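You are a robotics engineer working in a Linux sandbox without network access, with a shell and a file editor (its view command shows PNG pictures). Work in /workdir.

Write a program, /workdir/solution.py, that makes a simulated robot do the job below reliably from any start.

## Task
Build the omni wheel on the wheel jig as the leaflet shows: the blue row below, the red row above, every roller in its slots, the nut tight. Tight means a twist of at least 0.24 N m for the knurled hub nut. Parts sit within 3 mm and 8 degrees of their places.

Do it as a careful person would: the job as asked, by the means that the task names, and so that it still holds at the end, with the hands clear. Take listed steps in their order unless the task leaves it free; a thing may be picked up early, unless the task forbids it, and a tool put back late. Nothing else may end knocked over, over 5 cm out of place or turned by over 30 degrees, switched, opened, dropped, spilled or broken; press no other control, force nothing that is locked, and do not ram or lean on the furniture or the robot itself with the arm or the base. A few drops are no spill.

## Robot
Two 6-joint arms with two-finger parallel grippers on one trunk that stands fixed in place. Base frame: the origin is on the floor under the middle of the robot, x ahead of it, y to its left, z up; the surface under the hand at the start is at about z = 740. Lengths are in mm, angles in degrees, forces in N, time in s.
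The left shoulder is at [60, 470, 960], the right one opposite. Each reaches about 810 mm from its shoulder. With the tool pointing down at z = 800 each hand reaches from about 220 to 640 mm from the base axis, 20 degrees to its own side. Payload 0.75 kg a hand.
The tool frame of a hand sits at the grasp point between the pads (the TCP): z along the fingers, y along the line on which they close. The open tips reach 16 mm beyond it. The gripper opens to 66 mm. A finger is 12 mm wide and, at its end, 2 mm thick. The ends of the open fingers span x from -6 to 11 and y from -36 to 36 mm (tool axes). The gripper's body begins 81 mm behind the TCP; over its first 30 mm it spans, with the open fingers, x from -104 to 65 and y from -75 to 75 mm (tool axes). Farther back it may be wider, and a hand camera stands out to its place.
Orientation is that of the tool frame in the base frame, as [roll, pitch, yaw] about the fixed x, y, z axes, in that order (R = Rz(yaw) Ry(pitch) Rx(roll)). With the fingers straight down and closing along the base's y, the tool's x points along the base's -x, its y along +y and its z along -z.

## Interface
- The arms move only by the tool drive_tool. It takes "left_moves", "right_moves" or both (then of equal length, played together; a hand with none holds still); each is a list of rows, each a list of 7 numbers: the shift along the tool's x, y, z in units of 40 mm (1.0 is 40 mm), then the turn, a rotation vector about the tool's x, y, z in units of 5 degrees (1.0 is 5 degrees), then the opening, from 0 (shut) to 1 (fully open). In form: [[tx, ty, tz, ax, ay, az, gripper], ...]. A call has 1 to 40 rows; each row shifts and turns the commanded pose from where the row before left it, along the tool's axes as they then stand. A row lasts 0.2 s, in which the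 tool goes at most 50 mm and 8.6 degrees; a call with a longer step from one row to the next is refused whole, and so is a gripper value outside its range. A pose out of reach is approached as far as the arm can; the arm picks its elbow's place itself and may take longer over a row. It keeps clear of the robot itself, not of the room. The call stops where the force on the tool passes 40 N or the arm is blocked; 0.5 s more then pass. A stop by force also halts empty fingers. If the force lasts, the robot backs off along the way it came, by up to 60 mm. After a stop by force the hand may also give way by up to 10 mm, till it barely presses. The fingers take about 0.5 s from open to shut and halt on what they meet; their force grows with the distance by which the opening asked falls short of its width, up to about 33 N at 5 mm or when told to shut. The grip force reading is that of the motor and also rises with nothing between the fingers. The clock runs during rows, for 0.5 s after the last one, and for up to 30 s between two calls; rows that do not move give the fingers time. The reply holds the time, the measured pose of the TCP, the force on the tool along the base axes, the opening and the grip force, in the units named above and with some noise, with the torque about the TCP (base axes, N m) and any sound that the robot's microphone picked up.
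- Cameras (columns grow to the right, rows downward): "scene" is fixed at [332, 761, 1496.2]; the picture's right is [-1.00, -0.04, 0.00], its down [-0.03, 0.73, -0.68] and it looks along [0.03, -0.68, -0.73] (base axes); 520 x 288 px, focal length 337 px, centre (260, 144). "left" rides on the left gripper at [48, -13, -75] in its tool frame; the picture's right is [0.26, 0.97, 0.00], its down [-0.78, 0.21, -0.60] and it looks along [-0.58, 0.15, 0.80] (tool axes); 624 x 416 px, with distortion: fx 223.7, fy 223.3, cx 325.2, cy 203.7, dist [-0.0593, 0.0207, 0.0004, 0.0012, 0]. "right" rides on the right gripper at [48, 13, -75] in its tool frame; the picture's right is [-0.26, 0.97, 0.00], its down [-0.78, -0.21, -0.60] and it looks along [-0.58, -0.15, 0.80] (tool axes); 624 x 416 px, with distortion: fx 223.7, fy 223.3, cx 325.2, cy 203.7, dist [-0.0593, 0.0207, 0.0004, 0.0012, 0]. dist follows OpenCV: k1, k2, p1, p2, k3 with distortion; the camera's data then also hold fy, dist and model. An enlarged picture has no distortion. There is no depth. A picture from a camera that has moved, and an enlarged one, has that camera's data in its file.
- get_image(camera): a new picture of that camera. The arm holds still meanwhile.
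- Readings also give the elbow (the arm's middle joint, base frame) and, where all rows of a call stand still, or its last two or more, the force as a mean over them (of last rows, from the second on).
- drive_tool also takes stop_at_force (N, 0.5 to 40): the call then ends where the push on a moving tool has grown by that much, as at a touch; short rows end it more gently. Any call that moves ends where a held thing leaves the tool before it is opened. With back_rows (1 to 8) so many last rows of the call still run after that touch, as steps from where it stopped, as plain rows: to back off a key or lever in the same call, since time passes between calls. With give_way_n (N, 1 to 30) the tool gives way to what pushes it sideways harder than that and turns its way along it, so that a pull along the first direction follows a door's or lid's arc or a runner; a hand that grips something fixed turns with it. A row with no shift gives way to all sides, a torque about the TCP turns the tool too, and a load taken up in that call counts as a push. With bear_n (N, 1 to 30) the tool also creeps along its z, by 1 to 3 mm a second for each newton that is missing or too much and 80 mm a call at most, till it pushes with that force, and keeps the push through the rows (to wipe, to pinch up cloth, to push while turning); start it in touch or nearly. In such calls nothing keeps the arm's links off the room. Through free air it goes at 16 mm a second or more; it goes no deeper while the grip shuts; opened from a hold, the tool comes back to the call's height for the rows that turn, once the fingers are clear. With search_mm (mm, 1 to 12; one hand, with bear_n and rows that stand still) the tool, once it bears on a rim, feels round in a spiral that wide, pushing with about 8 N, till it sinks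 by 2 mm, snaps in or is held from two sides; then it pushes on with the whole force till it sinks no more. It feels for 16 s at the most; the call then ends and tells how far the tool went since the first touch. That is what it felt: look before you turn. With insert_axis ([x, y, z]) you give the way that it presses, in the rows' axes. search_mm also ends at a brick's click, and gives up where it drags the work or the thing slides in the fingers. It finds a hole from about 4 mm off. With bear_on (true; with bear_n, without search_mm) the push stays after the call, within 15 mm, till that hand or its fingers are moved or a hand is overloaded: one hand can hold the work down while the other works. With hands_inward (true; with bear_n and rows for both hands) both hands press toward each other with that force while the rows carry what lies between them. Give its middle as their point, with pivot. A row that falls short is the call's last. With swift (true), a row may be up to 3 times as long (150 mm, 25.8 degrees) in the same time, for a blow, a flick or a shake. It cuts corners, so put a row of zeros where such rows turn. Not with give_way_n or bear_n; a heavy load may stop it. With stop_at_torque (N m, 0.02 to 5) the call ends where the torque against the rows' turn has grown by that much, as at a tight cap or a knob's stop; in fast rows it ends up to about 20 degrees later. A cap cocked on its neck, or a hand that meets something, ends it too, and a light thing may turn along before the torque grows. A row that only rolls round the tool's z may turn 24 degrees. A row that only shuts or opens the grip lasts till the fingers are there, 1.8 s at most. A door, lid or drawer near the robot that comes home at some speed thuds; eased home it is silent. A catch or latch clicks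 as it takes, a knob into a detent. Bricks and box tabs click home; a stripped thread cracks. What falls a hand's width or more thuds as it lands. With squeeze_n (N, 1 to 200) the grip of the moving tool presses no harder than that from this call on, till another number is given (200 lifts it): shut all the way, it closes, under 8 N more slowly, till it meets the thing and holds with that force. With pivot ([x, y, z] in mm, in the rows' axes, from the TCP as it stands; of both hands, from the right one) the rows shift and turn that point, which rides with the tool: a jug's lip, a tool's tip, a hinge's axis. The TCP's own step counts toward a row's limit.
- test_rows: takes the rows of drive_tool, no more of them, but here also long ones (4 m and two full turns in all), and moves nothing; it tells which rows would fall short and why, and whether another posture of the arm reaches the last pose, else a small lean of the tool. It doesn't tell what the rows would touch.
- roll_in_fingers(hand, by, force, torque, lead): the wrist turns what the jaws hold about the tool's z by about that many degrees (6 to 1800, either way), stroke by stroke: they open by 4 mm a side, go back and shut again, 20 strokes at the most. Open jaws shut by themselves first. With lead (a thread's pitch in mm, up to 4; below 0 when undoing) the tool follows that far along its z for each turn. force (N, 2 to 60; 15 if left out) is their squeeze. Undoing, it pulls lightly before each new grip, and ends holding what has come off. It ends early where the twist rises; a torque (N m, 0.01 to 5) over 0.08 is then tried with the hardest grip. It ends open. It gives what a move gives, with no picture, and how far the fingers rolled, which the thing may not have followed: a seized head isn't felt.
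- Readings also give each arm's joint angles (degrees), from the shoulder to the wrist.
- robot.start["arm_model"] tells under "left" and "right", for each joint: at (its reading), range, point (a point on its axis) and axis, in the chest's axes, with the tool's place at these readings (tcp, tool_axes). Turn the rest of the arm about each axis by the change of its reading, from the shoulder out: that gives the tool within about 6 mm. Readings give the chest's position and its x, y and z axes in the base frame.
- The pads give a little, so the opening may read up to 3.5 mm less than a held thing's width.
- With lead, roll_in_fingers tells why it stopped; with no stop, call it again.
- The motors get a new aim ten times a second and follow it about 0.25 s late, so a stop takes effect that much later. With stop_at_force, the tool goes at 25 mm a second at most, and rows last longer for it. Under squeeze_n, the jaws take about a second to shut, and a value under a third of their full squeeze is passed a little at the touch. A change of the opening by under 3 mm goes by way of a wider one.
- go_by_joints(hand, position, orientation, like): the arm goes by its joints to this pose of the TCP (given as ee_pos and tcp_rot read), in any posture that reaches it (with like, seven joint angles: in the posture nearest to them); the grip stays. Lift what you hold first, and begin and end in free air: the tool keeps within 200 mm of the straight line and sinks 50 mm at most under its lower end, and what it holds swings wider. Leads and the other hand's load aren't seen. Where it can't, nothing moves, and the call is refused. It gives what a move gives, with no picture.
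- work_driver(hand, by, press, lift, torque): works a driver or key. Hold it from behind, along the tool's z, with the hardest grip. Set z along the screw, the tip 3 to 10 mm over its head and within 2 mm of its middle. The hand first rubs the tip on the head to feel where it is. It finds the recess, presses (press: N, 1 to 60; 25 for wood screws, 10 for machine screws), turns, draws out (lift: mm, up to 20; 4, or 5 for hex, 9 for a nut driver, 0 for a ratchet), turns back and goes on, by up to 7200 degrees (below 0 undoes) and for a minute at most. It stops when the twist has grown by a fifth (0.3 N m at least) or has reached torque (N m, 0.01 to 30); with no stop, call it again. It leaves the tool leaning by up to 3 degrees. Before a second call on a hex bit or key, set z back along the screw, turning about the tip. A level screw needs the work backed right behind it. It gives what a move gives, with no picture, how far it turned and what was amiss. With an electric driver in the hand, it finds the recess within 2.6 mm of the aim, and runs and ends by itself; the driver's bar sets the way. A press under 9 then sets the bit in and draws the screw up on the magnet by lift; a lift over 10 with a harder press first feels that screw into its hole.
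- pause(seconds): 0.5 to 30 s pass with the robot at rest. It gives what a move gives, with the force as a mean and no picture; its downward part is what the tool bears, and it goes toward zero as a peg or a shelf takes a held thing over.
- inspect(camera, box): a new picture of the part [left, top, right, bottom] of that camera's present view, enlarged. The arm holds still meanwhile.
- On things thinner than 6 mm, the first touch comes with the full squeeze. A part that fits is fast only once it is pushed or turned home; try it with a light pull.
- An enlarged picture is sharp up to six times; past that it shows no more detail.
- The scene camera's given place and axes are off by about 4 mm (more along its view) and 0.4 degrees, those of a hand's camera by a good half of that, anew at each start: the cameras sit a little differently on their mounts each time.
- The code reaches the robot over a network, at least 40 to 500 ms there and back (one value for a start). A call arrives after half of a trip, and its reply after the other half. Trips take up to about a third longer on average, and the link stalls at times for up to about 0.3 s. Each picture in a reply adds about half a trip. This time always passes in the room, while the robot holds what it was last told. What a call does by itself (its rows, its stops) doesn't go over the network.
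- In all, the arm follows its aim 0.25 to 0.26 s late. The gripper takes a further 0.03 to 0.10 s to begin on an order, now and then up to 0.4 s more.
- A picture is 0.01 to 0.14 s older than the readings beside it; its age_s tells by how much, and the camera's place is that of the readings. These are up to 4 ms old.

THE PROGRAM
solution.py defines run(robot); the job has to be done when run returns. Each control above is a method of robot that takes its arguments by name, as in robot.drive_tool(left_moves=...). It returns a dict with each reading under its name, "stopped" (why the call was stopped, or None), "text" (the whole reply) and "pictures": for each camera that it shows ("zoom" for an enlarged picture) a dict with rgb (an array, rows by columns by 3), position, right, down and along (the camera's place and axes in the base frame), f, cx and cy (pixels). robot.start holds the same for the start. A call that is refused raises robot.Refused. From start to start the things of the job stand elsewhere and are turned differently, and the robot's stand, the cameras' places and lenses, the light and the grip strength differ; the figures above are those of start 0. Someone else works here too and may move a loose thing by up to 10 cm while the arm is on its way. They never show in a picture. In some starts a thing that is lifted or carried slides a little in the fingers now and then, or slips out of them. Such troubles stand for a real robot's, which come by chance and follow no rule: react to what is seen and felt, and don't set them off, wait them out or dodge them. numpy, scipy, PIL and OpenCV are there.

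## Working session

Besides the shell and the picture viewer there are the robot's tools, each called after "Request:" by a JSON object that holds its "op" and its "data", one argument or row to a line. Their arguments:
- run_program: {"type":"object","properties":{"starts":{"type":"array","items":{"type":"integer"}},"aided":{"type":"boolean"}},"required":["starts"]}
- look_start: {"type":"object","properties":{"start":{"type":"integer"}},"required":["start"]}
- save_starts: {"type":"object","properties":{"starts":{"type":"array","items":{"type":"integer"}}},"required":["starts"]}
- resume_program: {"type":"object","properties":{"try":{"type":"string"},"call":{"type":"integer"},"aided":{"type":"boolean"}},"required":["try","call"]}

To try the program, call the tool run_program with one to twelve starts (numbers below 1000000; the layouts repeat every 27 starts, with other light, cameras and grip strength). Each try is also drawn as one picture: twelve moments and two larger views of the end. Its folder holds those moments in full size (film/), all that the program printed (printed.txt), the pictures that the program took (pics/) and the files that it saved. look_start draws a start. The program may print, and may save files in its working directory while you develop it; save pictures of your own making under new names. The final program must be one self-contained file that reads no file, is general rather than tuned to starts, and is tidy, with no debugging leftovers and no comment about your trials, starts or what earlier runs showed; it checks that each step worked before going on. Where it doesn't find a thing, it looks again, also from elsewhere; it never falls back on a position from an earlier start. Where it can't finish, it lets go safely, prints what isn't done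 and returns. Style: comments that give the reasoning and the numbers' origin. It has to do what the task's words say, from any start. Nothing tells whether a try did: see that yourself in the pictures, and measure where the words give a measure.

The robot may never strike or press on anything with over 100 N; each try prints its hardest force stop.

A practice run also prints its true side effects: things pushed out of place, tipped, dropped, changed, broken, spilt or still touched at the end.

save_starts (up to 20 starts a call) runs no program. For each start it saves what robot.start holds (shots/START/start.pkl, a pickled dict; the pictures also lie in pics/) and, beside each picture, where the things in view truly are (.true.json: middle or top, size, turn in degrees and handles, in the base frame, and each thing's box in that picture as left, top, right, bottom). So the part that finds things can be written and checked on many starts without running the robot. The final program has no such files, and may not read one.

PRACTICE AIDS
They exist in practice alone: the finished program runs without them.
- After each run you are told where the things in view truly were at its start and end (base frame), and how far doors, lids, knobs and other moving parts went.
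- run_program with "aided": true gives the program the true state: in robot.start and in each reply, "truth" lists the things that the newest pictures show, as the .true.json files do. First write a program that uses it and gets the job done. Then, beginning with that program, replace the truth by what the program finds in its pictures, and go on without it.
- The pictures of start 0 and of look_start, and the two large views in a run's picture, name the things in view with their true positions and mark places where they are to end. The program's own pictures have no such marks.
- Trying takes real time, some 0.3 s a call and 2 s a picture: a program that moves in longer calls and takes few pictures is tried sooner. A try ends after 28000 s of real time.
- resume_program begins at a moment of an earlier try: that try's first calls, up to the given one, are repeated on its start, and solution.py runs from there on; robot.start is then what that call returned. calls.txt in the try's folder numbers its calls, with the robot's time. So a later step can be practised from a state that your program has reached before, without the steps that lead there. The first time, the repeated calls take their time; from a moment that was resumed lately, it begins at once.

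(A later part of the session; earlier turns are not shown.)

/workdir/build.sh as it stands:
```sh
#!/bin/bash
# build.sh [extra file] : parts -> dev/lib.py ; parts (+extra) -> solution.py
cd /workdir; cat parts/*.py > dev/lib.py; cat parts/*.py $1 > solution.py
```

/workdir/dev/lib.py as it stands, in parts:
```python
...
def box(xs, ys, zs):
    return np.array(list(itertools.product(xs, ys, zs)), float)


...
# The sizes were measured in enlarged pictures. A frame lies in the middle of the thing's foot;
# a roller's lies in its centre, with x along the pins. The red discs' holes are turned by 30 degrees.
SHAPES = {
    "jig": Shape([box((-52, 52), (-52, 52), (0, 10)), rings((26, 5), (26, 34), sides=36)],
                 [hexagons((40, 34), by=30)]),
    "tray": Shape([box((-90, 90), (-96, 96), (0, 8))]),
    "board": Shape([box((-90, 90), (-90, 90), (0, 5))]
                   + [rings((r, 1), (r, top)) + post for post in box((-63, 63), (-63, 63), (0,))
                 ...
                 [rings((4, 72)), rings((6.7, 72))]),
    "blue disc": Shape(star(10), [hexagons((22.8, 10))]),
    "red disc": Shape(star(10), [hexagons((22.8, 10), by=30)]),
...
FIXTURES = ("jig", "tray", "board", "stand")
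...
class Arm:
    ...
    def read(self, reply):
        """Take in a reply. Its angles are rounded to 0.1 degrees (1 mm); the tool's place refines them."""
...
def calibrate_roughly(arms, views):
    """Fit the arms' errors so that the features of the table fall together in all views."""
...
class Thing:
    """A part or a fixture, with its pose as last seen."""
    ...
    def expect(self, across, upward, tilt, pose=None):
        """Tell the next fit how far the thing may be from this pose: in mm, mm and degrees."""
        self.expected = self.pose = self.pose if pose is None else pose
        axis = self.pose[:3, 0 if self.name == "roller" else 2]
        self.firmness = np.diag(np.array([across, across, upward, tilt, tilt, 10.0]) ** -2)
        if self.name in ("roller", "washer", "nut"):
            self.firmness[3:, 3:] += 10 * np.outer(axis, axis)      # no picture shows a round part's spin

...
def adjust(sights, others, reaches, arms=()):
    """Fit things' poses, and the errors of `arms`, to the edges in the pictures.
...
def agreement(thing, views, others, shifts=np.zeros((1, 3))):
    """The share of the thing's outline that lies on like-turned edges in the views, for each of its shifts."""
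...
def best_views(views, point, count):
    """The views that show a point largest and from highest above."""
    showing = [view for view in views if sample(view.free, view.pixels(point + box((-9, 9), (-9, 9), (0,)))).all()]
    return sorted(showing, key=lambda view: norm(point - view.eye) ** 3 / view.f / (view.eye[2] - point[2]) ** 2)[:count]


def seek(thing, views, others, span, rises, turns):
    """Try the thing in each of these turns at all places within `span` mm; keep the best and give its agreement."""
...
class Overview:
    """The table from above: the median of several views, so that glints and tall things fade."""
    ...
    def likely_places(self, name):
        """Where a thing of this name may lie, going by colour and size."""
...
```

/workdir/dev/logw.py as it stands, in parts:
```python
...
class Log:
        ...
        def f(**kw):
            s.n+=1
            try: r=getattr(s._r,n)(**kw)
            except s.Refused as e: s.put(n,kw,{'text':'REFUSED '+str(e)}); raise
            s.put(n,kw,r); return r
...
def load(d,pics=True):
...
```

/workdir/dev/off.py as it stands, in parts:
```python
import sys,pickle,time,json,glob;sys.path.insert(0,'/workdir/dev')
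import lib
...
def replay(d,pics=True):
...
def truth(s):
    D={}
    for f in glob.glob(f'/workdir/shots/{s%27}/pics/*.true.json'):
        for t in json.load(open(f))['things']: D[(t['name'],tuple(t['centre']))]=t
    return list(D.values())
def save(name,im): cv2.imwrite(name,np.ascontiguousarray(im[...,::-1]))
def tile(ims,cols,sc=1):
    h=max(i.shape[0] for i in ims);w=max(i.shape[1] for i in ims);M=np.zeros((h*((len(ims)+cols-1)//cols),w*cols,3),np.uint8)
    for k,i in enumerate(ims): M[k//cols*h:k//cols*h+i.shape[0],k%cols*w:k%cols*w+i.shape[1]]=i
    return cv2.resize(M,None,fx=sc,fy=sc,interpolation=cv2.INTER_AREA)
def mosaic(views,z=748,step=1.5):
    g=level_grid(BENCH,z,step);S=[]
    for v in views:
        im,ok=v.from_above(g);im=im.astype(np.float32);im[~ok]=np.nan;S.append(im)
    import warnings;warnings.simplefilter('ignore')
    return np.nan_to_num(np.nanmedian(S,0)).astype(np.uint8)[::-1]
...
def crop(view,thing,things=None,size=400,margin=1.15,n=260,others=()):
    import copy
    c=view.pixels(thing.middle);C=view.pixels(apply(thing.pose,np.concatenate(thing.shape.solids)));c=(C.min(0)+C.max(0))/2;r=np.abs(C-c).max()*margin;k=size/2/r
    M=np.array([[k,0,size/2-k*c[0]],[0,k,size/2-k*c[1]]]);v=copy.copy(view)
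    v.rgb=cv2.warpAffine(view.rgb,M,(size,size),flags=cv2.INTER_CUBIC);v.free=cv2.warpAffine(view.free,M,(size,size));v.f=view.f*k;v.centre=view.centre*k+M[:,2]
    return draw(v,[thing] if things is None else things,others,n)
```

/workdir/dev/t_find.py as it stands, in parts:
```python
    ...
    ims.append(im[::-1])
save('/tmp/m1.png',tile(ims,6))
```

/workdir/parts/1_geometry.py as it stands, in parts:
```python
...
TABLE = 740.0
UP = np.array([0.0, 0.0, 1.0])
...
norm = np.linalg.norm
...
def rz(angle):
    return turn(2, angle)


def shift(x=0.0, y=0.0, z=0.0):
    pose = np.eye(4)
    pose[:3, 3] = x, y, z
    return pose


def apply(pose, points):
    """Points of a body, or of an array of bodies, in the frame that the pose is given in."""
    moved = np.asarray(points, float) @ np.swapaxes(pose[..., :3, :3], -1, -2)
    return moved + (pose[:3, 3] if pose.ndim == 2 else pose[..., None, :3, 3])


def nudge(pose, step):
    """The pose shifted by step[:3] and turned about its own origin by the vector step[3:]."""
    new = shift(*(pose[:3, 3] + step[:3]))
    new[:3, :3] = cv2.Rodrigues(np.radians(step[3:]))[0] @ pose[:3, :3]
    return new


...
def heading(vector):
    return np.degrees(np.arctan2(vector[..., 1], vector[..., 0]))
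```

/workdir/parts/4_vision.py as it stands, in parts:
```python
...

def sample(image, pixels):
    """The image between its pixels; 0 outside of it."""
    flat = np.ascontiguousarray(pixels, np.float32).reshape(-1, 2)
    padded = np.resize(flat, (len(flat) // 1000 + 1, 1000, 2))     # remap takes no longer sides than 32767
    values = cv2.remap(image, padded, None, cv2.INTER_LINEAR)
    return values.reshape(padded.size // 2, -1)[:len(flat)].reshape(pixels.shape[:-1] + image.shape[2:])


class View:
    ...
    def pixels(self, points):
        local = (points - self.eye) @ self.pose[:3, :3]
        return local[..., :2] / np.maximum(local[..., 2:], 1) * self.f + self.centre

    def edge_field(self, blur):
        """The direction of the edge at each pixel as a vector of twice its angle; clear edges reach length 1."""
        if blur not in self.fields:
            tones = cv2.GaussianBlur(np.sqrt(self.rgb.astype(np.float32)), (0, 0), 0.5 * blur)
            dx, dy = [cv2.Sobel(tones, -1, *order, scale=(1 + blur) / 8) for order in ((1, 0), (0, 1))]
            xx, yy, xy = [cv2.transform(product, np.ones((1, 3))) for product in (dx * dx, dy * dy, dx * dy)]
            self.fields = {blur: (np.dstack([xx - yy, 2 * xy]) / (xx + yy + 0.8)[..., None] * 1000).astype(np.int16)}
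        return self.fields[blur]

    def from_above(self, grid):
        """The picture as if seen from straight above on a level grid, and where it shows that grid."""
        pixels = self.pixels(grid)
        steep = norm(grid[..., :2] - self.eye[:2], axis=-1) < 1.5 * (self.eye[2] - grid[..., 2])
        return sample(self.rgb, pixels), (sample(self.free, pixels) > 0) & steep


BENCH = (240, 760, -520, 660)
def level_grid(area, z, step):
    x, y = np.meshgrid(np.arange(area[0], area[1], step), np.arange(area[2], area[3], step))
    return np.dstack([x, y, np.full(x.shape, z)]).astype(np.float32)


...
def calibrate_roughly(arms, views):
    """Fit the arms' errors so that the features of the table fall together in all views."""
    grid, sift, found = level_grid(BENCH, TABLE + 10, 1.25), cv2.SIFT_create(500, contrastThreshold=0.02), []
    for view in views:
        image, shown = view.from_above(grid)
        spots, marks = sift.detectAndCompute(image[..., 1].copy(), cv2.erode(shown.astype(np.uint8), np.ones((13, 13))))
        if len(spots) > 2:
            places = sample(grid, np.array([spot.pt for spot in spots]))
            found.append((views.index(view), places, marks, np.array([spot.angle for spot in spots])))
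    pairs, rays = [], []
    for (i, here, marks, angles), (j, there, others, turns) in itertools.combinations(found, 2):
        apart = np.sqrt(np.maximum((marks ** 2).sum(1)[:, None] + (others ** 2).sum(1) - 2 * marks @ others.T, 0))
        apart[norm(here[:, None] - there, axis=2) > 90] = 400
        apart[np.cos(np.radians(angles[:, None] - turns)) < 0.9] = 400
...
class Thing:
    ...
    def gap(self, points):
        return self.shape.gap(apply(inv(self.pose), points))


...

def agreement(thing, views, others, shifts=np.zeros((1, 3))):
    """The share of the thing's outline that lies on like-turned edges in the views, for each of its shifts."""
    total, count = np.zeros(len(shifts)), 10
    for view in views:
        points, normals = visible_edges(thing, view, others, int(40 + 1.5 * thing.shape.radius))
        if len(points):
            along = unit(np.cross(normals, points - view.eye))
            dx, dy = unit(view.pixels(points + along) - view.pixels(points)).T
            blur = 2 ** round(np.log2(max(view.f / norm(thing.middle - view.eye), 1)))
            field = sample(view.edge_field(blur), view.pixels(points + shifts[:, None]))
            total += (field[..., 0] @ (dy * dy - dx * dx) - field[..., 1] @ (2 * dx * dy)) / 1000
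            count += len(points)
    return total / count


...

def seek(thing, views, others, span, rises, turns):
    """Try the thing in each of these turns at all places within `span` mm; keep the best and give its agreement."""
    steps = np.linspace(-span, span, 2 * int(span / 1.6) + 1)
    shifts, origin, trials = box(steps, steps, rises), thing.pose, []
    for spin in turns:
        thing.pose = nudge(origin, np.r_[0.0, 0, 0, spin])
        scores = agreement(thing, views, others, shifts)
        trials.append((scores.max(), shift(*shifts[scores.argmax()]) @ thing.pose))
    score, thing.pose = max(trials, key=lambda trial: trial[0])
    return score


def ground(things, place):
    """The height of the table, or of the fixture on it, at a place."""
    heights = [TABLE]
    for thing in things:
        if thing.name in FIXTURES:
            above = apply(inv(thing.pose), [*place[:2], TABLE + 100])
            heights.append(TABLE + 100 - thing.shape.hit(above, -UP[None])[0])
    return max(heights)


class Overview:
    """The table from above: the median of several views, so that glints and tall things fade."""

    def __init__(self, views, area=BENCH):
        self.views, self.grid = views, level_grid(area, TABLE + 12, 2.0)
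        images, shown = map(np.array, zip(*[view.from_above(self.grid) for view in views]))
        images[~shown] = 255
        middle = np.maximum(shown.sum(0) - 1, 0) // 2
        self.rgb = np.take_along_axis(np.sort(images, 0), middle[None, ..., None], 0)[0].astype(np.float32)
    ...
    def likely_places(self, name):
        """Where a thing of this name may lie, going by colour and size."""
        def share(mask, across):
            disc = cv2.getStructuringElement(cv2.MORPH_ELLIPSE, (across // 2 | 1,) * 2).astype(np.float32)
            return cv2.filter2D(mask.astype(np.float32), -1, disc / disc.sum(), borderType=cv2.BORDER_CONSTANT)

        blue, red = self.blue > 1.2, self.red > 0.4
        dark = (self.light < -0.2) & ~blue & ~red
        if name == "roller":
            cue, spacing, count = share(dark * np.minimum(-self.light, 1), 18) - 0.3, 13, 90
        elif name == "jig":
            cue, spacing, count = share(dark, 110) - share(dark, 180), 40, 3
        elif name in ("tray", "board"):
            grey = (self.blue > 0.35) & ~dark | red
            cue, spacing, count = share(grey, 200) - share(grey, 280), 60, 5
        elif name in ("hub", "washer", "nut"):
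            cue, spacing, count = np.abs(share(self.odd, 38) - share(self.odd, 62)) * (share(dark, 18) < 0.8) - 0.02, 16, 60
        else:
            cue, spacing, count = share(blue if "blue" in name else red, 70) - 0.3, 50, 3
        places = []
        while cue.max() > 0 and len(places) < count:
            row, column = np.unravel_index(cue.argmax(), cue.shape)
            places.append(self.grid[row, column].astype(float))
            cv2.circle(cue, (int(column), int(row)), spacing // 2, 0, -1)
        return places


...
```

```bash
cd /workdir && export OMP_NUM_THREADS=1 && cat > /tmp/a.py <<'E'
import sys;sys.path.insert(0,'/workdir/dev')
from off import *
R=pickle.load(open('dev/rough.pkl','rb'));print(R.keys())
ims=[]
for s in (0,8):
    arms,views,L=replay(f'runs/014_start{s}');views=views[:48]
    calibrate_roughly(arms,views[::2])
    ims.append(mosaic(views,z=750,step=1.25))
save('/tmp/m1.png',tile(ims,2))
E
rm -f /tmp/m1.png; python3 /tmp/a.py
```

```text
dict_keys([0, 1, 2, 3, 4, 5, 8, 14])
```

View /tmp/m1.png

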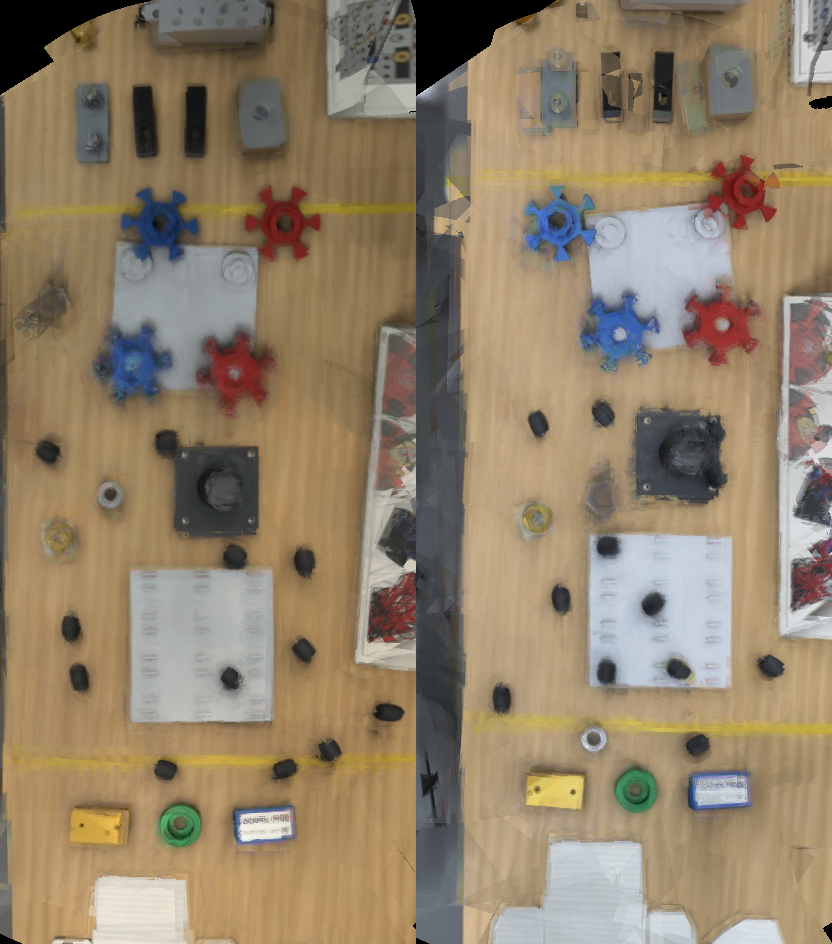

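```bash
cd /workdir && export OMP_NUM_THREADS=1 && cat > /tmp/a.py <<'E'
import sys;sys.path.insert(0,'/workdir/dev')
from off import *
s=8
arms,views,L=replay(f'runs/014_start{s}');views=views[:48]
calibrate_roughly(arms,views[::2]);ov=Overview(views)
P=ov.likely_places('roller');print(len(P))
TR=[t for t in truth(s) if 'roller' in t['name']]
ims=[]
for t in TR:
    c=np.array(t['centre'],float);i=np.argmin([norm(p[:2]-c[:2]) for p in P])
    th=Thing('roller',shift(*P[i][:2],c[2]));V=best_views(views,th.middle,6)
    sc=seek(th,V,(),7,[-4,-2,0,2],box([0],[0],np.arange(0,180,15)))
    th.expect(20,4,8);adjust([(th,v) for v in V],(),(3,2,1.5))
    print(c,i,(P[i]-c)[:2],round(sc,2),th.middle-c,agreement(th,V,())[0].round(2),[round(agreement(th,[v],())[0],2) for v in V])
    if len(ims)<24: ims+=[crop(v,th,size=160,margin=1.6,n=70) for v in V]
save('/tmp/m1.png',tile(ims,6))
E
rm -f /tmp/m1.png; python3 /tmp/a.py
```

```text
90
[602.  67. 761.] 25 [0. 5.] 0.14 [ 5.08 -3.18 -0.11] 0.12 [np.float64(-0.0), np.float64(0.06), np.float64(0.11), np.float64(0.05), np.float64(0.2), np.float64(0.19)]
[ 586. -268.  751.] 22 [ 2. -8.] 0.27 [ 5.22 -4.23 -0.76] 0.27 [np.float64(-0.03), np.float64(0.07), np.float64(-0.0), np.float64(0.41), np.float64(0.44), np.float64(0.49)]
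[ 560. -174.  759.] 61 [ 2. -4.] 0.24 [-0.22 -3.33  0.26] 0.29 [np.float64(0.11), np.float64(0.64), np.float64(0.03), np.float64(0.52), np.float64(0.12), np.float64(0.11)]
[383. 132. 751.] 85 [-121.   52.] 0.04 [-116.43   61.39   -0.66] 0.04 [np.float64(-0.01), np.float64(0.13), np.float64(0.0), np.float64(0.09), np.float64(-0.0), np.float64(0.0)]
[601. 121. 761.] 86 [7. 7.] 0.08 [ 8.71  2.12 -4.94] 0.07 [np.float64(0.05), np.float64(0.01), np.float64(0.11), np.float64(0.08), np.float64(0.04), np.float64(0.06)]
[ 470. -178.  761.] 50 [ 8. -6.] 0.28 [ 6.41 -3.51 -2.56] 0.33 [np.float64(-0.05), np.float64(0.1), np.float64(0.03), np.float64(0.53), np.float64(0.49), np.float64(0.65)]
[414. -87. 751.] 71 [4. 5.] 0.24 [ 6.54 -2.43 -1.35] 0.32 [np.float64(0.15), np.float64(0.1), np.float64(-0.02), np.float64(0.52), np.float64(0.18), np.float64(0.64)]
[ 678. -167.  751.] 67 [ -2. -11.] 0.18 [-3.38 -8.68 -2.85] 0.16 [np.float64(0.11), np.float64(0.48), np.float64(-0.0), np.float64(0.06), np.float64(0.09), np.float64(0.07)]
[464. 144. 751.] 11 [ 86. -44.] 0.1 [ 92.58 -47.67  -0.7 ] 0.09 [np.float64(0.06), np.float64(0.08), np.float64(0.09), np.float64(0.06), np.float64(0.04), np.float64(0.12)]
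[ 341. -211.  751.] 36 [7. 3.] 0.39 [ 5.44 -2.27 -1.53] 0.39 [np.float64(0.12), np.float64(0.24), np.float64(0.48), np.float64(0.06), np.float64(0.52), np.float64(0.61)]
[470. -21. 759.] 51 [ 6. -5.] 0.18 [ 3.41 -7.69 -1.81] 0.19 [np.float64(0.07), np.float64(-0.02), np.float64(0.51), np.float64(0.11), np.float64(0.13), np.float64(0.16)]
```

View /tmp/m1.png

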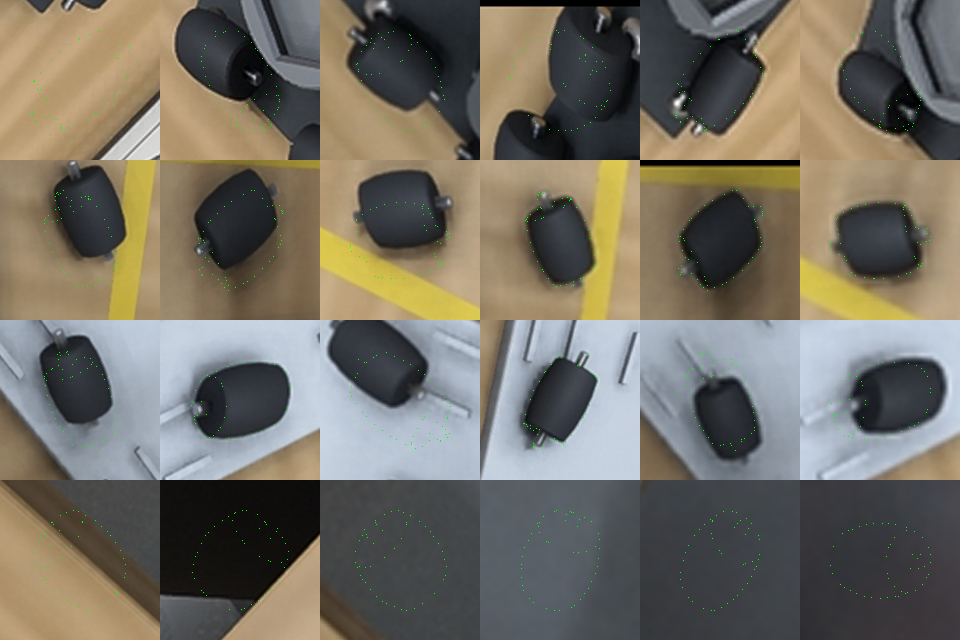

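```bash
cd /workdir && export OMP_NUM_THREADS=1 && python3 - <<'E'
import re
p='parts/4_vision.py';s=open(p).read()
s=s.replace("""    for view in views:
        image, shown = view.from_above(grid)
        spots""","""    for view in [view for view in views if view.f < 300]:
        image, shown = view.from_above(grid)
        spots""")
s=s.replace("""            cue, spacing, count = share(dark * np.minimum(-self.light, 1), 18) - 0.3, 13, 90""",
"""            depth = dark * np.minimum(-self.light, 1)
            cue, spacing, count = share(depth, 18) - 0.8 * share(depth, 60) - 0.25, 17, 50""")
open(p,'w').write(s)
E
./build.sh; rm -f /tmp/m1.png; python3 dev/t_find.py runs/014_start{0,1,2,3} > /tmp/o1 & python3 dev/t_find.py runs/014_start{4,5,8,14} > /tmp/o2; wait; cat /tmp/o1 /tmp/o2
```

```text
0 51s  jjig 0.41/0.16 ttra 0.53/0.39(25s) bboa 0.30/0.26(10s) bdis 0.35/0.32 rdis 0.30/0.24 bcov 0.39/0.24 rcov 0.36/0.21 hhub 0.37/0.14(2s) wwas 0.40/0.40 nnut 0.41/0.34 rrol 0.31,0.27,0.25/0.23(3s) 
    dz -1.0 [('blue slotted disc', [404.0, 200.0, 758.0], [34.0, 175.3, -11.2]), ('rubber roller', [531.0, -40.0, 751.0], [85.7, -6.0, -0.4]), ('red slotted disc', [530.0, 194.0, 758.0], [62.6, 183.2, -15.1])]
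1 48s  jjig 0.41/0.19 ttra 0.45/0.31(22s) bboa 0.26/0.19(9s) bdis 0.33/0.27 rdis 0.30/0.26 bcov 0.33/0.00 rcov 0.40/0.21 hhub 0.38/0.15(2s) wwas 0.38/0.36 nnut 0.49/0.36 rrol 0.27,0.26,0.25/0.25(3s) 
    dz 0.7 [('rubber roller', [620.0, -73.0, 751.0], [33.1, -165.6, 1.2]), ('red slotted disc', [545.0, 289.0, 758.0], [68.5, 189.0, -15.7]), ('rubber roller', [516.0, 8.0, 759.0], [-22.8, 90.8, 2.5]), ('rubber roller', [407.0, 39.0, 759.0], [86.1, 59.0, 2.5]), ('rubber roller', [612.0, 91.0, 751.0], [-5.3, 68.6, 1.7]), ('rubber roller', [543.0, 181.0, 761.0], [63.1, -21.9, -8.3])]
2 47s  jjig 0.47/0.19 ttra 0.58/0.32(23s) bboa 0.36/0.22(9s) bdis 0.35/0.33 rdis 0.37/0.28 bcov 0.38/0.26 rcov 0.43/0.22 hhub 0.33/0.17(2s) wwas 0.54/0.42 nnut 0.62/0.45 rrol 0.30,0.30,0.28/0.24(3s) 
    dz 0.9 [('rubber roller', [627.0, 109.0, 751.0], [-5.8, -91.9, 2.0]), ('red slotted disc', [515.0, 287.0, 758.0], [66.0, 157.9, -13.5]), ('rubber roller', [495.0, 28.0, 761.0], [-78.5, 92.5, -8.3]), ('rubber roller', [472.0, 95.0, 761.0], [-55.7, 25.6, -8.3])]
3 50s  jjig 0.26/0.20 ttra 0.50/0.37(24s) bboa 0.31/0.26(10s) bdis 0.40/0.16 rdis 0.36/0.29 bcov 0.16/0.00 rcov 0.42/0.23 hhub 0.36/0.15(2s) wwas 0.42/0.40 nnut 0.36/0.34 rrol 0.17,0.17,0.17/0.16(3s) 
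    dz -4.3 [('blue slotted disc', [436.0, 205.0, 758.0], [1.6, 0.2, -3.9]), ('blue cover disc', [331.0, 323.0, 748.0], [-4.8, -0.2, 6.7]), ('rubber roller', [492.0, 7.0, 761.0], [119.0, -60.9, -14.7]), ('rubber roller', [640.0, -249.0, 751.0], [-0.4, -0.4, -4.9]), ('rubber roller', [600.0, 102.0, 751.0], [10.6, -156.1, -4.7]), ('rubber roller', [450.0, -295.0, 751.0], [-37.5, 92.4, 4.1]), ('rubber roller', [543.0, -5.0, 761.0], [67.9, -48.8, -14.7]), ('red slotted disc', [561.0, 191.0, 758.0], [-56.7, 189.9, -19.5]), ('red cover disc', [502.0, 381.0, 751.0], [2.5, -0.3, -4.8]), ('rubber roller', [609.0, -107.0, 751.0], [1.8, 53.7, -4.7]), ('rubber roller', [611.0, -53.0, 751.0], [-0.3, -0.5, -4.7])]
4 46s  jjig 0.43/0.14 ttra 0.47/0.38(22s) bboa 0.35/0.25(8s) bdis 0.36/0.34 rdis 0.28/0.18 bcov 0.34/0.13 rcov 0.37/0.12 hhub 0.40/0.19(2s) wwas 0.45/0.42 nnut 0.53/0.37 rrol 0.23,0.22,0.21/0.18(3s) 
    dz -2.1 [('blue slotted disc', [446.0, 76.0, 758.0], [-32.5, 213.9, -14.4]), ('rubber roller', [586.0, -47.0, 751.0], [-113.8, -108.9, 4.7]), ('rubber roller', [406.0, -51.0, 751.0], [-1.1, -11.8, 1.3]), ('red slotted disc', [572.0, 73.0, 758.0], [21.8, 185.3, -15.6]), ('rubber roller', [473.0, -93.0, 761.0], [-1.7, -62.3, -5.3]), ('rubber roller', [408.0, -4.0, 751.0], [-2.7, -58.6, 1.3])]
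5 44s  jjig 0.33/0.14 ttra 0.56/0.43(21s) bboa 0.35/0.27(9s) bdis 0.38/0.00 rdis 0.31/0.30 bcov /0.00 rcov 0.39/0.04 hhub 0.49/0.15(2s) wwas 0.56/0.37 nnut 0.51/0.38 rrol 0.23,0.23,0.21/0.16(3s) 
    dz -2.0 [('blue cover disc', [345.0, 268.0, 748.0], [-338.3, -272.1, -748.0]), ('rubber roller', [551.0, -71.0, 761.0], [-144.3, -32.1, -12.0]), ('rubber roller', [386.0, -25.0, 751.0], [21.5, -77.1, -2.0]), ('rubber roller', [529.0, -123.0, 751.0], [-122.6, 20.2, -2.0]), ('rubber roller', [618.0, -114.0, 751.0], [-211.8, 10.5, -2.0])]
8 46s  jjig 0.32/0.09 ttra 0.51/0.25(22s) bboa 0.26/0.25(9s) bdis 0.34/0.29 rdis 0.31/0.28 bcov 0.40/0.23 rcov 0.35/0.12 hhub 0.19/0.19(2s) wwas 0.43/0.42 nnut 0.42/0.30 rrol 0.25,0.24,0.24/0.23(3s) 
    dz -2.3 [('hexagon hub', [464.0, 41.0, 776.0], [-10.3, -299.0, 0.9]), ('blue slotted disc', [483.0, 245.0, 758.0], [-74.8, 138.5, -13.9]), ('rubber roller', [602.0, 67.0, 761.0], [0.6, 53.6, -4.3]), ('rubber roller', [601.0, 121.0, 761.0], [1.0, -0.6, -4.3]), ('rubber roller', [678.0, -167.0, 751.0], [-119.3, -5.7, 6.6])]
14 46s  jjig 0.47/0.16 ttra 0.42/0.28(21s) bboa 0.30/0.17(9s) bdis 0.36/0.33 rdis 0.34/0.21 bcov 0.32/0.00 rcov 0.26/0.07 hhub 0.34/0.15(2s) wwas 0.47/0.43 nnut 0.50/0.27 rrol 0.26,0.23,0.18/0.17(3s) 
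    dz -1.0 [('rubber roller', [327.0, 28.0, 751.0], [93.1, -77.9, 6.5]), ('rubber roller', [470.0, 50.0, 759.0], [1.2, 2.5, -4.9]), ('rubber roller', [397.0, -156.0, 751.0], [60.3, 13.0, -0.9])]
```

```bash
cd /workdir && export OMP_NUM_THREADS=1 && python3 - <<'E'
import sys;sys.path.insert(0,'/workdir/dev')
from off import *
for s in range(20):
    T=truth(s)
    print(s,[(t['name'].replace(' disc','').replace('hexagon ','').replace('slotted','s').replace('cover','c'),[int(x) for x in t['centre']]) for t in sorted(T,key=lambda t:t['name']) if 'roller' not in t['name']])
E
```

```text
0 [('blue c', [440, 376, 755]), ('blue s', [404, 200, 758]), ('hub', [304, 281, 776]), ('red c', [594, 377, 751]), ('red s', [530, 194, 758])]
1 [('blue c', [445, 470, 754]), ('blue s', [419, 289, 758]), ('hub', [289, 6, 776]), ('red c', [612, 479, 748]), ('red s', [545, 289, 758])]
2 [('blue c', [344, 453, 754]), ('blue s', [389, 277, 758]), ('hub', [374, 177, 776]), ('red c', [581, 445, 748]), ('red s', [515, 287, 758])]
3 [('blue c', [331, 323, 748]), ('blue s', [436, 205, 758]), ('hub', [359, -133, 776]), ('red c', [502, 381, 751]), ('red s', [561, 191, 758])]
4 [('blue c', [414, 292, 748]), ('blue s', [446, 76, 758]), ('hub', [362, 180, 776]), ('red c', [596, 260, 754]), ('red s', [572, 73, 758])]
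5 [('blue c', [345, 268, 748]), ('blue s', [423, 87, 758]), ('hub', [297, 145, 776]), ('red c', [583, 276, 751]), ('red s', [549, 91, 758])]
6 [('blue c', [370, 326, 751]), ('blue s', [406, 132, 758]), ('hub', [396, 37, 776]), ('red c', [562, 310, 755]), ('red s', [532, 136, 758])]
7 [('blue c', [438, 438, 748]), ('blue s', [467, 232, 758]), ('hub', [350, 124, 776]), ('red c', [593, 358, 760]), ('red s', [593, 232, 758])]
8 [('blue c', [406, 382, 754]), ('blue s', [483, 245, 758]), ('hub', [464, 41, 776]), ('red c', [639, 423, 754]), ('red s', [608, 258, 758])]
9 [('blue c', [442, 394, 754]), ('blue s', [426, 209, 758]), ('hub', [311, 88, 776]), ('red c', [593, 370, 754]), ('red s', [552, 217, 758])]
10 [('blue c', [386, 444, 755]), ('blue s', [417, 282, 758]), ('hub', [337, 35, 776]), ('red c', [627, 425, 748]), ('red s', [543, 282, 758])]
11 [('blue c', [370, 359, 751]), ('blue s', [422, 169, 758]), ('hub', [290, 32, 776]), ('red c', [529, 370, 751]), ('red s', [548, 174, 758])]
12 [('blue c', [357, 360, 748]), ('blue s', [442, 169, 758]), ('hub', [314, 180, 776]), ('red c', [597, 384, 748]), ('red s', [567, 183, 758])]
13 [('blue c', [405, 374, 751]), ('blue s', [417, 182, 758]), ('hub', [300, 244, 776]), ('red c', [560, 396, 748]), ('red s', [543, 182, 758])]
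14 [('blue c', [374, 478, 756]), ('blue s', [405, 319, 758]), ('hub', [347, 226, 776]), ('red c', [515, 526, 751]), ('red s', [531, 328, 758])]
15 [('blue c', [372, 467, 751]), ('blue s', [417, 282, 758]), ('hub', [353, 166, 776]), ('red c', [631, 438, 748]), ('red s', [543, 282, 758])]
16 [('blue c', [452, 543, 755]), ('blue s', [364, 404, 758]), ('hub', [386, 233, 776]), ('red c', [595, 490, 751]), ('red s', [482, 360, 758])]
17 [('blue c', [472, 372, 760]), ('blue s', [461, 246, 758]), ('hub', [347, 326, 776]), ('red c', [641, 436, 748]), ('red s', [587, 236, 758])]
18 [('blue c', [371, 391, 755]), ('blue s', [443, 266, 758]), ('hub', [315, 169, 776]), ('red c', [580, 484, 748]), ('red s', [568, 280, 758])]
19 [('blue c', [372, 453, 755]), ('blue s', [402, 282, 758]), ('hub', [355, 164, 776]), ('red c', [526, 499, 748]), ('red s', [528, 275, 758])]
```

```bash
cd /workdir && export OMP_NUM_THREADS=1 && python3 - <<'E'
p='parts/4_vision.py';s=open(p).read()
a=s.index("    def edge_field");b=s.index("    def from_above")
s=s[:a]+'''    def edges_at(self, points, level):
        """The edges' directions as vectors of twice their angle, in the picture halved `level` times.

        Clear edges reach length 1.
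        """
        if level not in self.fields:
            tones = np.sqrt(self.rgb.astype(np.float32))
            for _ in range(level):
                tones = cv2.pyrDown(tones)
            dx, dy = [cv2.Sobel(cv2.GaussianBlur(tones, (0, 0), 0.6), -1, *order, scale=0.25) for order in ((1, 0), (0, 1))]
            xx, yy, xy = [cv2.transform(product, np.ones((1, 3))) for product in (dx * dx, dy * dy, dx * dy)]
            self.fields[level] = (np.dstack([xx - yy, 2 * xy]) / (xx + yy + 0.5)[..., None] * 127 + 128.5).astype(np.uint8)
        return (sample(self.fields[level], self.pixels(points) / 2 ** level, 128) - np.float32(128)) / 127

'''+s[b:]
s=s.replace('''def sample(image, pixels):
    """The image between its pixels; 0 outside of it."""''','''def sample(image, pixels, outside=0):
    """The image between its pixels."""''')
s=s.replace("values = cv2.remap(image, padded, None, cv2.INTER_LINEAR)","values = cv2.remap(image, padded, None, cv2.INTER_LINEAR, borderValue=(outside,) * 4)")
s=s.replace("def agreement(thing, views, others, shifts=np.zeros((1, 3))):","def agreement(thing, views, others, grain=1.0, shifts=np.zeros((1, 3))):")
s=s.replace("""            blur = 2 ** round(np.log2(max(view.f / norm(thing.middle - view.eye), 1)))
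            field = sample(view.edge_field(blur), view.pixels(points + shifts[:, None]))
            total += (field[..., 0] @ (dy * dy - dx * dx) - field[..., 1] @ (2 * dx * dy)) / 1000
""","""            level = round(np.log2(max(grain * view.f / norm(thing.middle - view.eye), 1)))
            field = view.edges_at(points + shifts[:, None], level)
            total += field[..., 0] @ (dy * dy - dx * dx) - field[..., 1] @ (2 * dx * dy)
""")
a=s.index("def seek(");b=s.index("def ground(")
s=s[:a]+'''def seek(thing, views, others, span, rises, turns, grain=1.6):
    """Try the thing in each of these turns at all places within `span` mm; keep the best and give its agreement."""
    steps = np.linspace(-span, span, 2 * int(span / grain) + 1)
    shifts, origin, trials = box(steps, steps, rises), thing.pose, []
    for spin in turns:
        thing.pose = nudge(origin, np.r_[0.0, 0, 0, spin])
        scores = agreement(thing, views, others, grain, shifts)
        trials.append((scores.max(), shift(*shifts[scores.argmax()]) @ thing.pose))
    score, thing.pose = max(trials, key=lambda trial: trial[0])
    return score


'''+s[b:]
a=s.index("class Overview:")
s=s[:a]+'''def footprint(shape, pose, grid):
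    """The cells of a level grid that a shape covers, seen from above."""
    mask, step = np.zeros(grid.shape[:2], np.float32), grid[0, 1, 0] - grid[0, 0, 0]
    for solid in shape.solids:
        corners = (apply(pose, solid) - grid[0, 0])[:, :2] / step
        cv2.fillConvexPoly(mask, cv2.convexHull(corners.round().astype(np.int32)), 1)
    return mask


class Overview:
    """The table from above: the median of several views, so that glints and tall things fade."""

    def __init__(self, views, area=BENCH):
        self.views, self.grid = views, level_grid(area, TABLE + 11, 2.0)
        images, shown = map(np.array, zip(*[view.from_above(self.grid) for view in views]))
        images[~shown] = 255
        images.sort(0)
        self.rgb = np.take_along_axis(images, (np.maximum(shown.sum(0) - 1, 0) // 2)[None, ..., None], 0)[0]
        self.shown = shown.any(0)
        # Most of the picture is table top; colours count relative to it, whatever the light.
        self.rgb[~self.shown] = self.wood = np.median(self.rgb[self.shown], 0)
        tones = np.log((self.rgb + 8.0) / (self.wood + 8))
        self.red, self.blue, self.light = tones[..., 0] - tones[..., 1], tones[..., 2] - tones[..., 0], tones.max(2)
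        # Small things stand out from what is round them, be that the table or the tray.
        self.contrast = np.log((self.rgb + 8.0) / (cv2.medianBlur(self.rgb, 45) + 8.0))

    def cue(self, name):
        """From 0 to 1, how much each cell looks like a thing of this name."""
        if name == "roller":
            cue = -self.contrast[..., 0]
        elif name == "jig":
            cue = -2 * self.light
        elif name in ("tray", "board"):
            cue = np.minimum(self.blue, self.light) * 4 * (self.blue < 1.1)
        elif name in ("hub", "washer", "nut"):
            cue = 2 * np.abs(self.contrast[..., 0]) + 4 * np.abs(self.contrast[..., 0] - self.contrast[..., 2])
        else:
            cue = 2 * self.blue - 1.6 if "blue" in name else 2 * self.red - 0.4
        return np.clip(cue, 0, 1).astype(np.float32)

    def likely_poses(self, name, turns, count):
        """Where the cue is high inside the thing's footprint and low round it."""
        shape, cue, matches, poses = SHAPES[name], self.cue(name), [], []
        half = 2 * int(shape.radius / 2) + 12
        for angle in turns:
            inner = footprint(shape, rz(angle), level_grid((-half, half + 1) * 2, 0, 2))
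            outer = cv2.dilate(inner, cv2.getStructuringElement(cv2.MORPH_ELLIPSE, (11, 11))) - inner
            matches.append(cv2.filter2D(cue, -1, inner / inner.sum() - 0.7 * outer / outer.sum()))
        match, best = np.max(matches, 0), np.argmax(matches, 0)
        while match.max() > 0.1 and len(poses) < count:
            row, column = np.unravel_index(match.argmax(), match.shape)
            poses.append(shift(*self.grid[row, column, :2], TABLE) @ rz(turns[best[row, column]]))
            cv2.circle(match, (int(column), int(row)), 25 if " " in name else 9, 0, -1)
        return poses


# For each kind: how many likely places to try, its symmetry and the step of the turns (degrees).
SEARCH = {"jig": (3, 90, 3), "tray": (3, 180, 2), "board": (3, 90, 2), "hub": (50, 60, 10), "disc": (4, 60, 5),
          "cover": (4, 60, 5), "washer": (50, 1, 1), "nut": (50, 1, 1), "roller": (40, 180, 15)}


def lies_flat(thing, others):
    """Whether the thing is on the bare table, too far from anything to lean on it."""
    foot = np.array([[*thing.pose[:2, 3], TABLE + 3]])
    return all(other.gap(foot)[0] > min(thing.shape.radius, 50) for other in others if other.name in FIXTURES)


def find(name, overview, others, count=1):
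    """The things of this name that the overview's pictures show, apart from the known ones; the best first."""
    tries, symmetry, step = SEARCH[name.split()[-1]]
    turns = np.arange(0, symmetry, step)
    poses, trials, found = overview.likely_poses(name, turns, tries), [], []
    if name == "roller":    # On the jig's black plate a roller has no contrast in the overview.
        ring = [place for place in box(*[np.arange(-48, 49, 12)] * 2, [0]) if norm(place) > 30]
        poses += [other.pose @ shift(*place) for other in others if other.name == "jig" for place in ring]
    for pose in poses:
        thing = Thing(name, shift(z=11 * (name == "roller")) @ pose)
        if any(other.gap(pose[None, :3, 3] + 14 * UP)[0] < 0 for other in others if other.name not in ("board", "stand")):
            continue
        rises = {0} if name in FIXTURES else {0, min(round(ground(others, pose[:3, 3]) - TABLE), 13)}
        rises |= {14} if name == "washer" else {4, 8, 13} if " " in name else set()
        spins = (-step, 0, step) if name in FIXTURES or " " in name else turns
        spins = np.r_[spins, np.add(spins, 90)] if name == "jig" else spins
        views = best_views(overview.views, thing.middle, 8 if name in FIXTURES else 5)
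        thing.score = seek(thing, views, (), 7, sorted(rises), box([0], [0], spins), 2.2)
        trials.append(thing)
    for thing in distinct(trials)[:count + 5]:
        views = best_views(overview.views, thing.middle, 10)
        if name in FIXTURES or name != "washer" and lies_flat(thing, others):
            thing.expect(20, 2, 1)
        else:
            seek(thing, views[:5], others, 2, (-4, -2, 0, 2, 4), box((-7, 0, 7), (-7, 0, 7), [0]))
            thing.expect(20, 4, 8)
        adjust([(thing, view) for view in views], others, (3, 2, 1.5))
        thing.score = agreement(thing, views, others)[0]
        found.append(thing)
    return distinct(found)


def distinct(things):
    """The things by falling score, without those that lie where a better one does."""
    kept = []
    for thing in sorted(things, key=lambda thing: -thing.score):
        if thing.score > 0.05 and all(norm(thing.middle - other.middle) > 19 for other in kept):
            kept.append(thing)
    return kept


def calibrate_finely(arms, views, things):
    """Fit the arms' errors to the edges of things of known size; the table's height is given."""
    for thing in things:
        if thing.name in FIXTURES or thing.name != "washer" and lies_flat(thing, things):
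            level = shift(*thing.pose[:2, 3], TABLE + 11 * (thing.name == "roller")) @ rz(heading(thing.pose[:, 0]))
            found = thing.pose
            thing.expect(20, 0.3, 3 if thing.name == "roller" else 0.2, level)
            thing.pose = found
    sights = [(thing, view) for thing in things for view in best_views(views, thing.middle, 20 if thing.shape.radius > 30 else 8)]
    adjust(sights, things, (3, 2, 1.5), arms)
'''
open(p,'w').write(s)
E
cat > dev/t_find.py <<'E'
import sys;sys.path.insert(0,'/workdir/dev')
from off import *
ims=[]
for d in sys.argv[1:]:
    s=int(d.split('start')[-1]);arms,views,L=replay(d);views=views[:48];t0=time.time()
    calibrate_roughly(arms,views);th=[];txt=''
    def go(n,c=1):
        global txt
        t=time.time();f=find(n,ov,th,c)
        txt+=' %s %s'%(n[0]+n.split()[-1][:3] if ' ' in n else n[:4],','.join('%.0f'%(x.score*100) for x in f[max(c-3,0):c])+'/'+','.join('%.0f'%(x.score*100) for x in f[c:c+2]))+('(%.0fs)'%(time.time()-t) if time.time()-t>2 else '')
        return f[:c]
    ov=Overview(views[::2])
    for n in ('jig','tray','board','blue cover','red cover','blue disc','red disc'): th+=go(n)
    t=time.time();calibrate_finely(arms,views,th);txt+=' cal%.0fs'%(time.time()-t)
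    ov=Overview(views)
    for n in ('hub','nut','washer','roller'): th+=go(n,12 if n=='roller' else 1)
    TR=truth(s);P=np.array([t['centre'] for t in TR]);nm=lambda n:n.replace('slotted ','').replace('cover disc','cover').replace('hexagon ','').replace('rubber ','')
    Q=np.array([min([x.middle for x in th if x.name==nm(t['name'])]+[np.zeros(3)],key=lambda m:norm(m-t['centre'])) for t in TR])
    A,_=cv2.estimateAffinePartial2D(P[:,:2].copy(),Q[:,:2].copy(),method=cv2.LMEDS);P[:,:2]=np.c_[P[:,:2],np.ones(len(P))]@A.T;e=Q-P
    print(s,'%.0fs'%(time.time()-t0),txt,'\n    dz %.1f'%np.median(e[:,2]),[(t['name'],t['centre'],x.round(1).tolist()) for t,x in zip(TR,e) if norm(x)>3])
    im=ov.rgb.astype(np.uint8).copy()
    for x in th:
        for S in x.shape.solids: cv2.polylines(im,[cv2.convexHull(((apply(x.pose,S)[:,:2]-[BENCH[0],BENCH[2]])/2).round().astype(np.int32))],True,(0,255,0) if x.name!='nut' else(255,0,255))
    save(f'/tmp/ov{s}.png',im[::-1]);pickle.dump(([a.errors for a in arms],[(x.name,x.pose) for x in th]),open(f'/tmp/found{s}.pkl','wb'))
E
./build.sh; python3 dev/t_find.py runs/014_start{0,1,2,3} > /tmp/o1 & python3 dev/t_find.py runs/014_start{4,5,8,14} > /tmp/o2; wait; cat /tmp/o1 /tmp/o2
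```

```text
0 16s  jig 75/21 tray 86/ boar 38/ bcov 48/37,18 rcov 47/31 bdis 47/13 rdis 48/7,5 cal1s hub 39/17,13 nut 76/69,37 wash 77/64,41 roll 45,44,41/23,22(4s) 
    dz -1.5 [('blue slotted disc', [404.0, 200.0, 758.0], [-0.4, 0.2, -12.6]), ('blue cover disc', [440.0, 376.0, 755.0], [-0.6, 0.4, -7.2]), ('red slotted disc', [530.0, 194.0, 758.0], [2.0, -0.9, -12.3]), ('red cover disc', [594.0, 377.0, 751.0], [0.2, 1.1, -3.7])]
1 16s  jig 68/21 tray 82/42 boar 40/29 bcov 39/36,16 rcov 47/30 bdis 45/15 rdis 43/ cal1s hub 53/20,20 nut 72/70,43 wash 75/66,44 roll 57,41,38/36,35(4s) 
    dz -1.1 [('blue slotted disc', [419.0, 289.0, 758.0], [-0.7, -0.1, -12.6]), ('blue cover disc', [445.0, 470.0, 754.0], [-0.1, 1.5, -6.1]), ('red slotted disc', [545.0, 289.0, 758.0], [1.5, -0.2, -12.6]), ('rubber roller', [492.0, 99.0, 761.0], [23.4, -91.3, -2.6]), ('rubber roller', [543.0, 181.0, 761.0], [64.9, -23.4, -11.2])]
2 16s  jig 73/14 tray 83/ boar 40/ bcov 39/33,18 rcov 49/30,8 bdis 45/17 rdis 42/7,6 cal1s hub 47/21,20 nut 72/67,43 wash 73/65,46 roll 51,51,41/35,32(4s) 
    dz -0.8 [('blue slotted disc', [389.0, 277.0, 758.0], [-1.5, 0.1, -12.5]), ('blue cover disc', [344.0, 453.0, 754.0], [-0.1, 0.3, -6.2]), ('red slotted disc', [515.0, 287.0, 758.0], [0.8, 0.5, -12.6]), ('rubber roller', [629.0, -203.0, 751.0], [0.4, 2.5, 2.9]), ('rubber roller', [650.0, -114.0, 751.0], [-2.0, 1.6, 4.2])]
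3 17s  jig 75/ tray 85/34 boar 37/26 bcov 59/38,17 rcov 56/33,6 bdis 52/42,14 rdis 50/44 cal1s hub 50/22,17 nut 74/67,38 wash 77/69,46 roll 51,46,42/28,26(4s) 
    dz -0.7 [('blue slotted disc', [436.0, 205.0, 758.0], [-0.1, 0.1, -12.6]), ('red slotted disc', [561.0, 191.0, 758.0], [1.6, 0.1, -11.8]), ('red cover disc', [502.0, 381.0, 751.0], [-0.6, -1.2, -3.5])]
4 16s  jig 77/9 tray 73/ boar 32/ bcov 57/41,16 rcov 50/32,8 bdis 56/50,13 rdis 55/6 cal1s hub 41/16,14 nut 52/38,35 wash 74/50,42 roll 30,29,28/24,23(4s) 
    dz -3.4 [('hexagon hub', [362.0, 180.0, 776.0], [0.9, 2.0, -2.4]), ('blue slotted disc', [446.0, 76.0, 758.0], [0.5, -0.1, -12.3]), ('rubber roller', [586.0, -47.0, 751.0], [1.0, -0.7, -6.4]), ('rubber roller', [691.0, -399.0, 751.0], [3.1, -0.4, 2.9]), ('rubber roller', [572.0, -406.0, 751.0], [-4.4, 3.0, -1.1]), ('rubber roller', [404.0, -240.0, 759.0], [0.8, -0.9, -3.3]), ('rubber roller', [406.0, -51.0, 751.0], [-0.8, -1.5, -4.7]), ('red slotted disc', [572.0, 73.0, 758.0], [1.8, -0.2, -11.4]), ('red cover disc', [596.0, 260.0, 754.0], [-1.6, 0.5, -6.7]), ('rubber roller', [473.0, -93.0, 761.0], [0.7, -0.9, -5.3]), ('rubber roller', [471.0, -156.0, 759.0], [0.5, -1.0, -4.0]), ('rubber roller', [408.0, -4.0, 751.0], [-0.7, -0.5, -3.5])]
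5 16s  jig 72/13 tray 87/ boar 43/ bcov 57/37,18 rcov 49/33,7 bdis 53/17 rdis 49/6 cal1s hub 43/18,15 nut 67/66,36 wash 71/66,41 roll 45,41,39/32,30(4s) 
    dz -1.4 [('blue slotted disc', [423.0, 87.0, 758.0], [1.4, 1.2, -12.2]), ('rubber roller', [386.0, -25.0, 751.0], [0.0, -0.8, -3.5]), ('red slotted disc', [549.0, 91.0, 758.0], [2.5, 0.3, -12.5]), ('red cover disc', [583.0, 276.0, 751.0], [-0.9, 0.2, -3.3])]
8 17s  jig 68/17,14 tray 83/ boar 39/37 bcov 50/36,13 rcov 37/31,5 bdis 50/14 rdis 47/ cal1s hub 38/21,15 nut 69/59,40 wash 67/61,46 roll 48,48,39/22,22(4s) 
    dz -2.6 [('blue slotted disc', [483.0, 245.0, 758.0], [0.3, -0.2, -12.0]), ('blue cover disc', [406.0, 382.0, 754.0], [0.8, 0.8, -6.7]), ('rubber roller', [602.0, 67.0, 761.0], [-0.1, 1.0, -3.4]), ('rubber roller', [383.0, 132.0, 751.0], [-0.7, -0.7, -3.4]), ('rubber roller', [601.0, 121.0, 761.0], [0.0, 0.8, -5.4]), ('red slotted disc', [608.0, 258.0, 758.0], [1.3, 0.0, -12.4]), ('red cover disc', [639.0, 423.0, 754.0], [-1.6, 0.1, -6.7]), ('rubber roller', [464.0, 144.0, 751.0], [0.4, -1.9, -6.3])]
14 17s  jig 73/16 tray 87/ boar 39/ bcov 37/31,18 rcov 35/34,11 bdis 44/32,16 rdis 38/9,7 cal1s hub 47/16,14 nut 78/59,41 wash 68/61,45 roll 50,44,43/25,22(4s) 
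    dz -1.9 [('blue slotted disc', [405.0, 319.0, 758.0], [-0.6, -0.2, -12.5]), ('blue cover disc', [374.0, 478.0, 756.0], [30.8, -159.4, -8.2]), ('rubber roller', [301.0, 289.0, 751.0], [-1.2, 0.0, -3.1]), ('red slotted disc', [531.0, 328.0, 758.0], [0.9, -0.2, -12.6]), ('red cover disc', [515.0, 526.0, 751.0], [-0.4, 2.1, -3.4]), ('rubber roller', [432.0, 235.0, 751.0], [0.1, -0.8, -3.7])]
```

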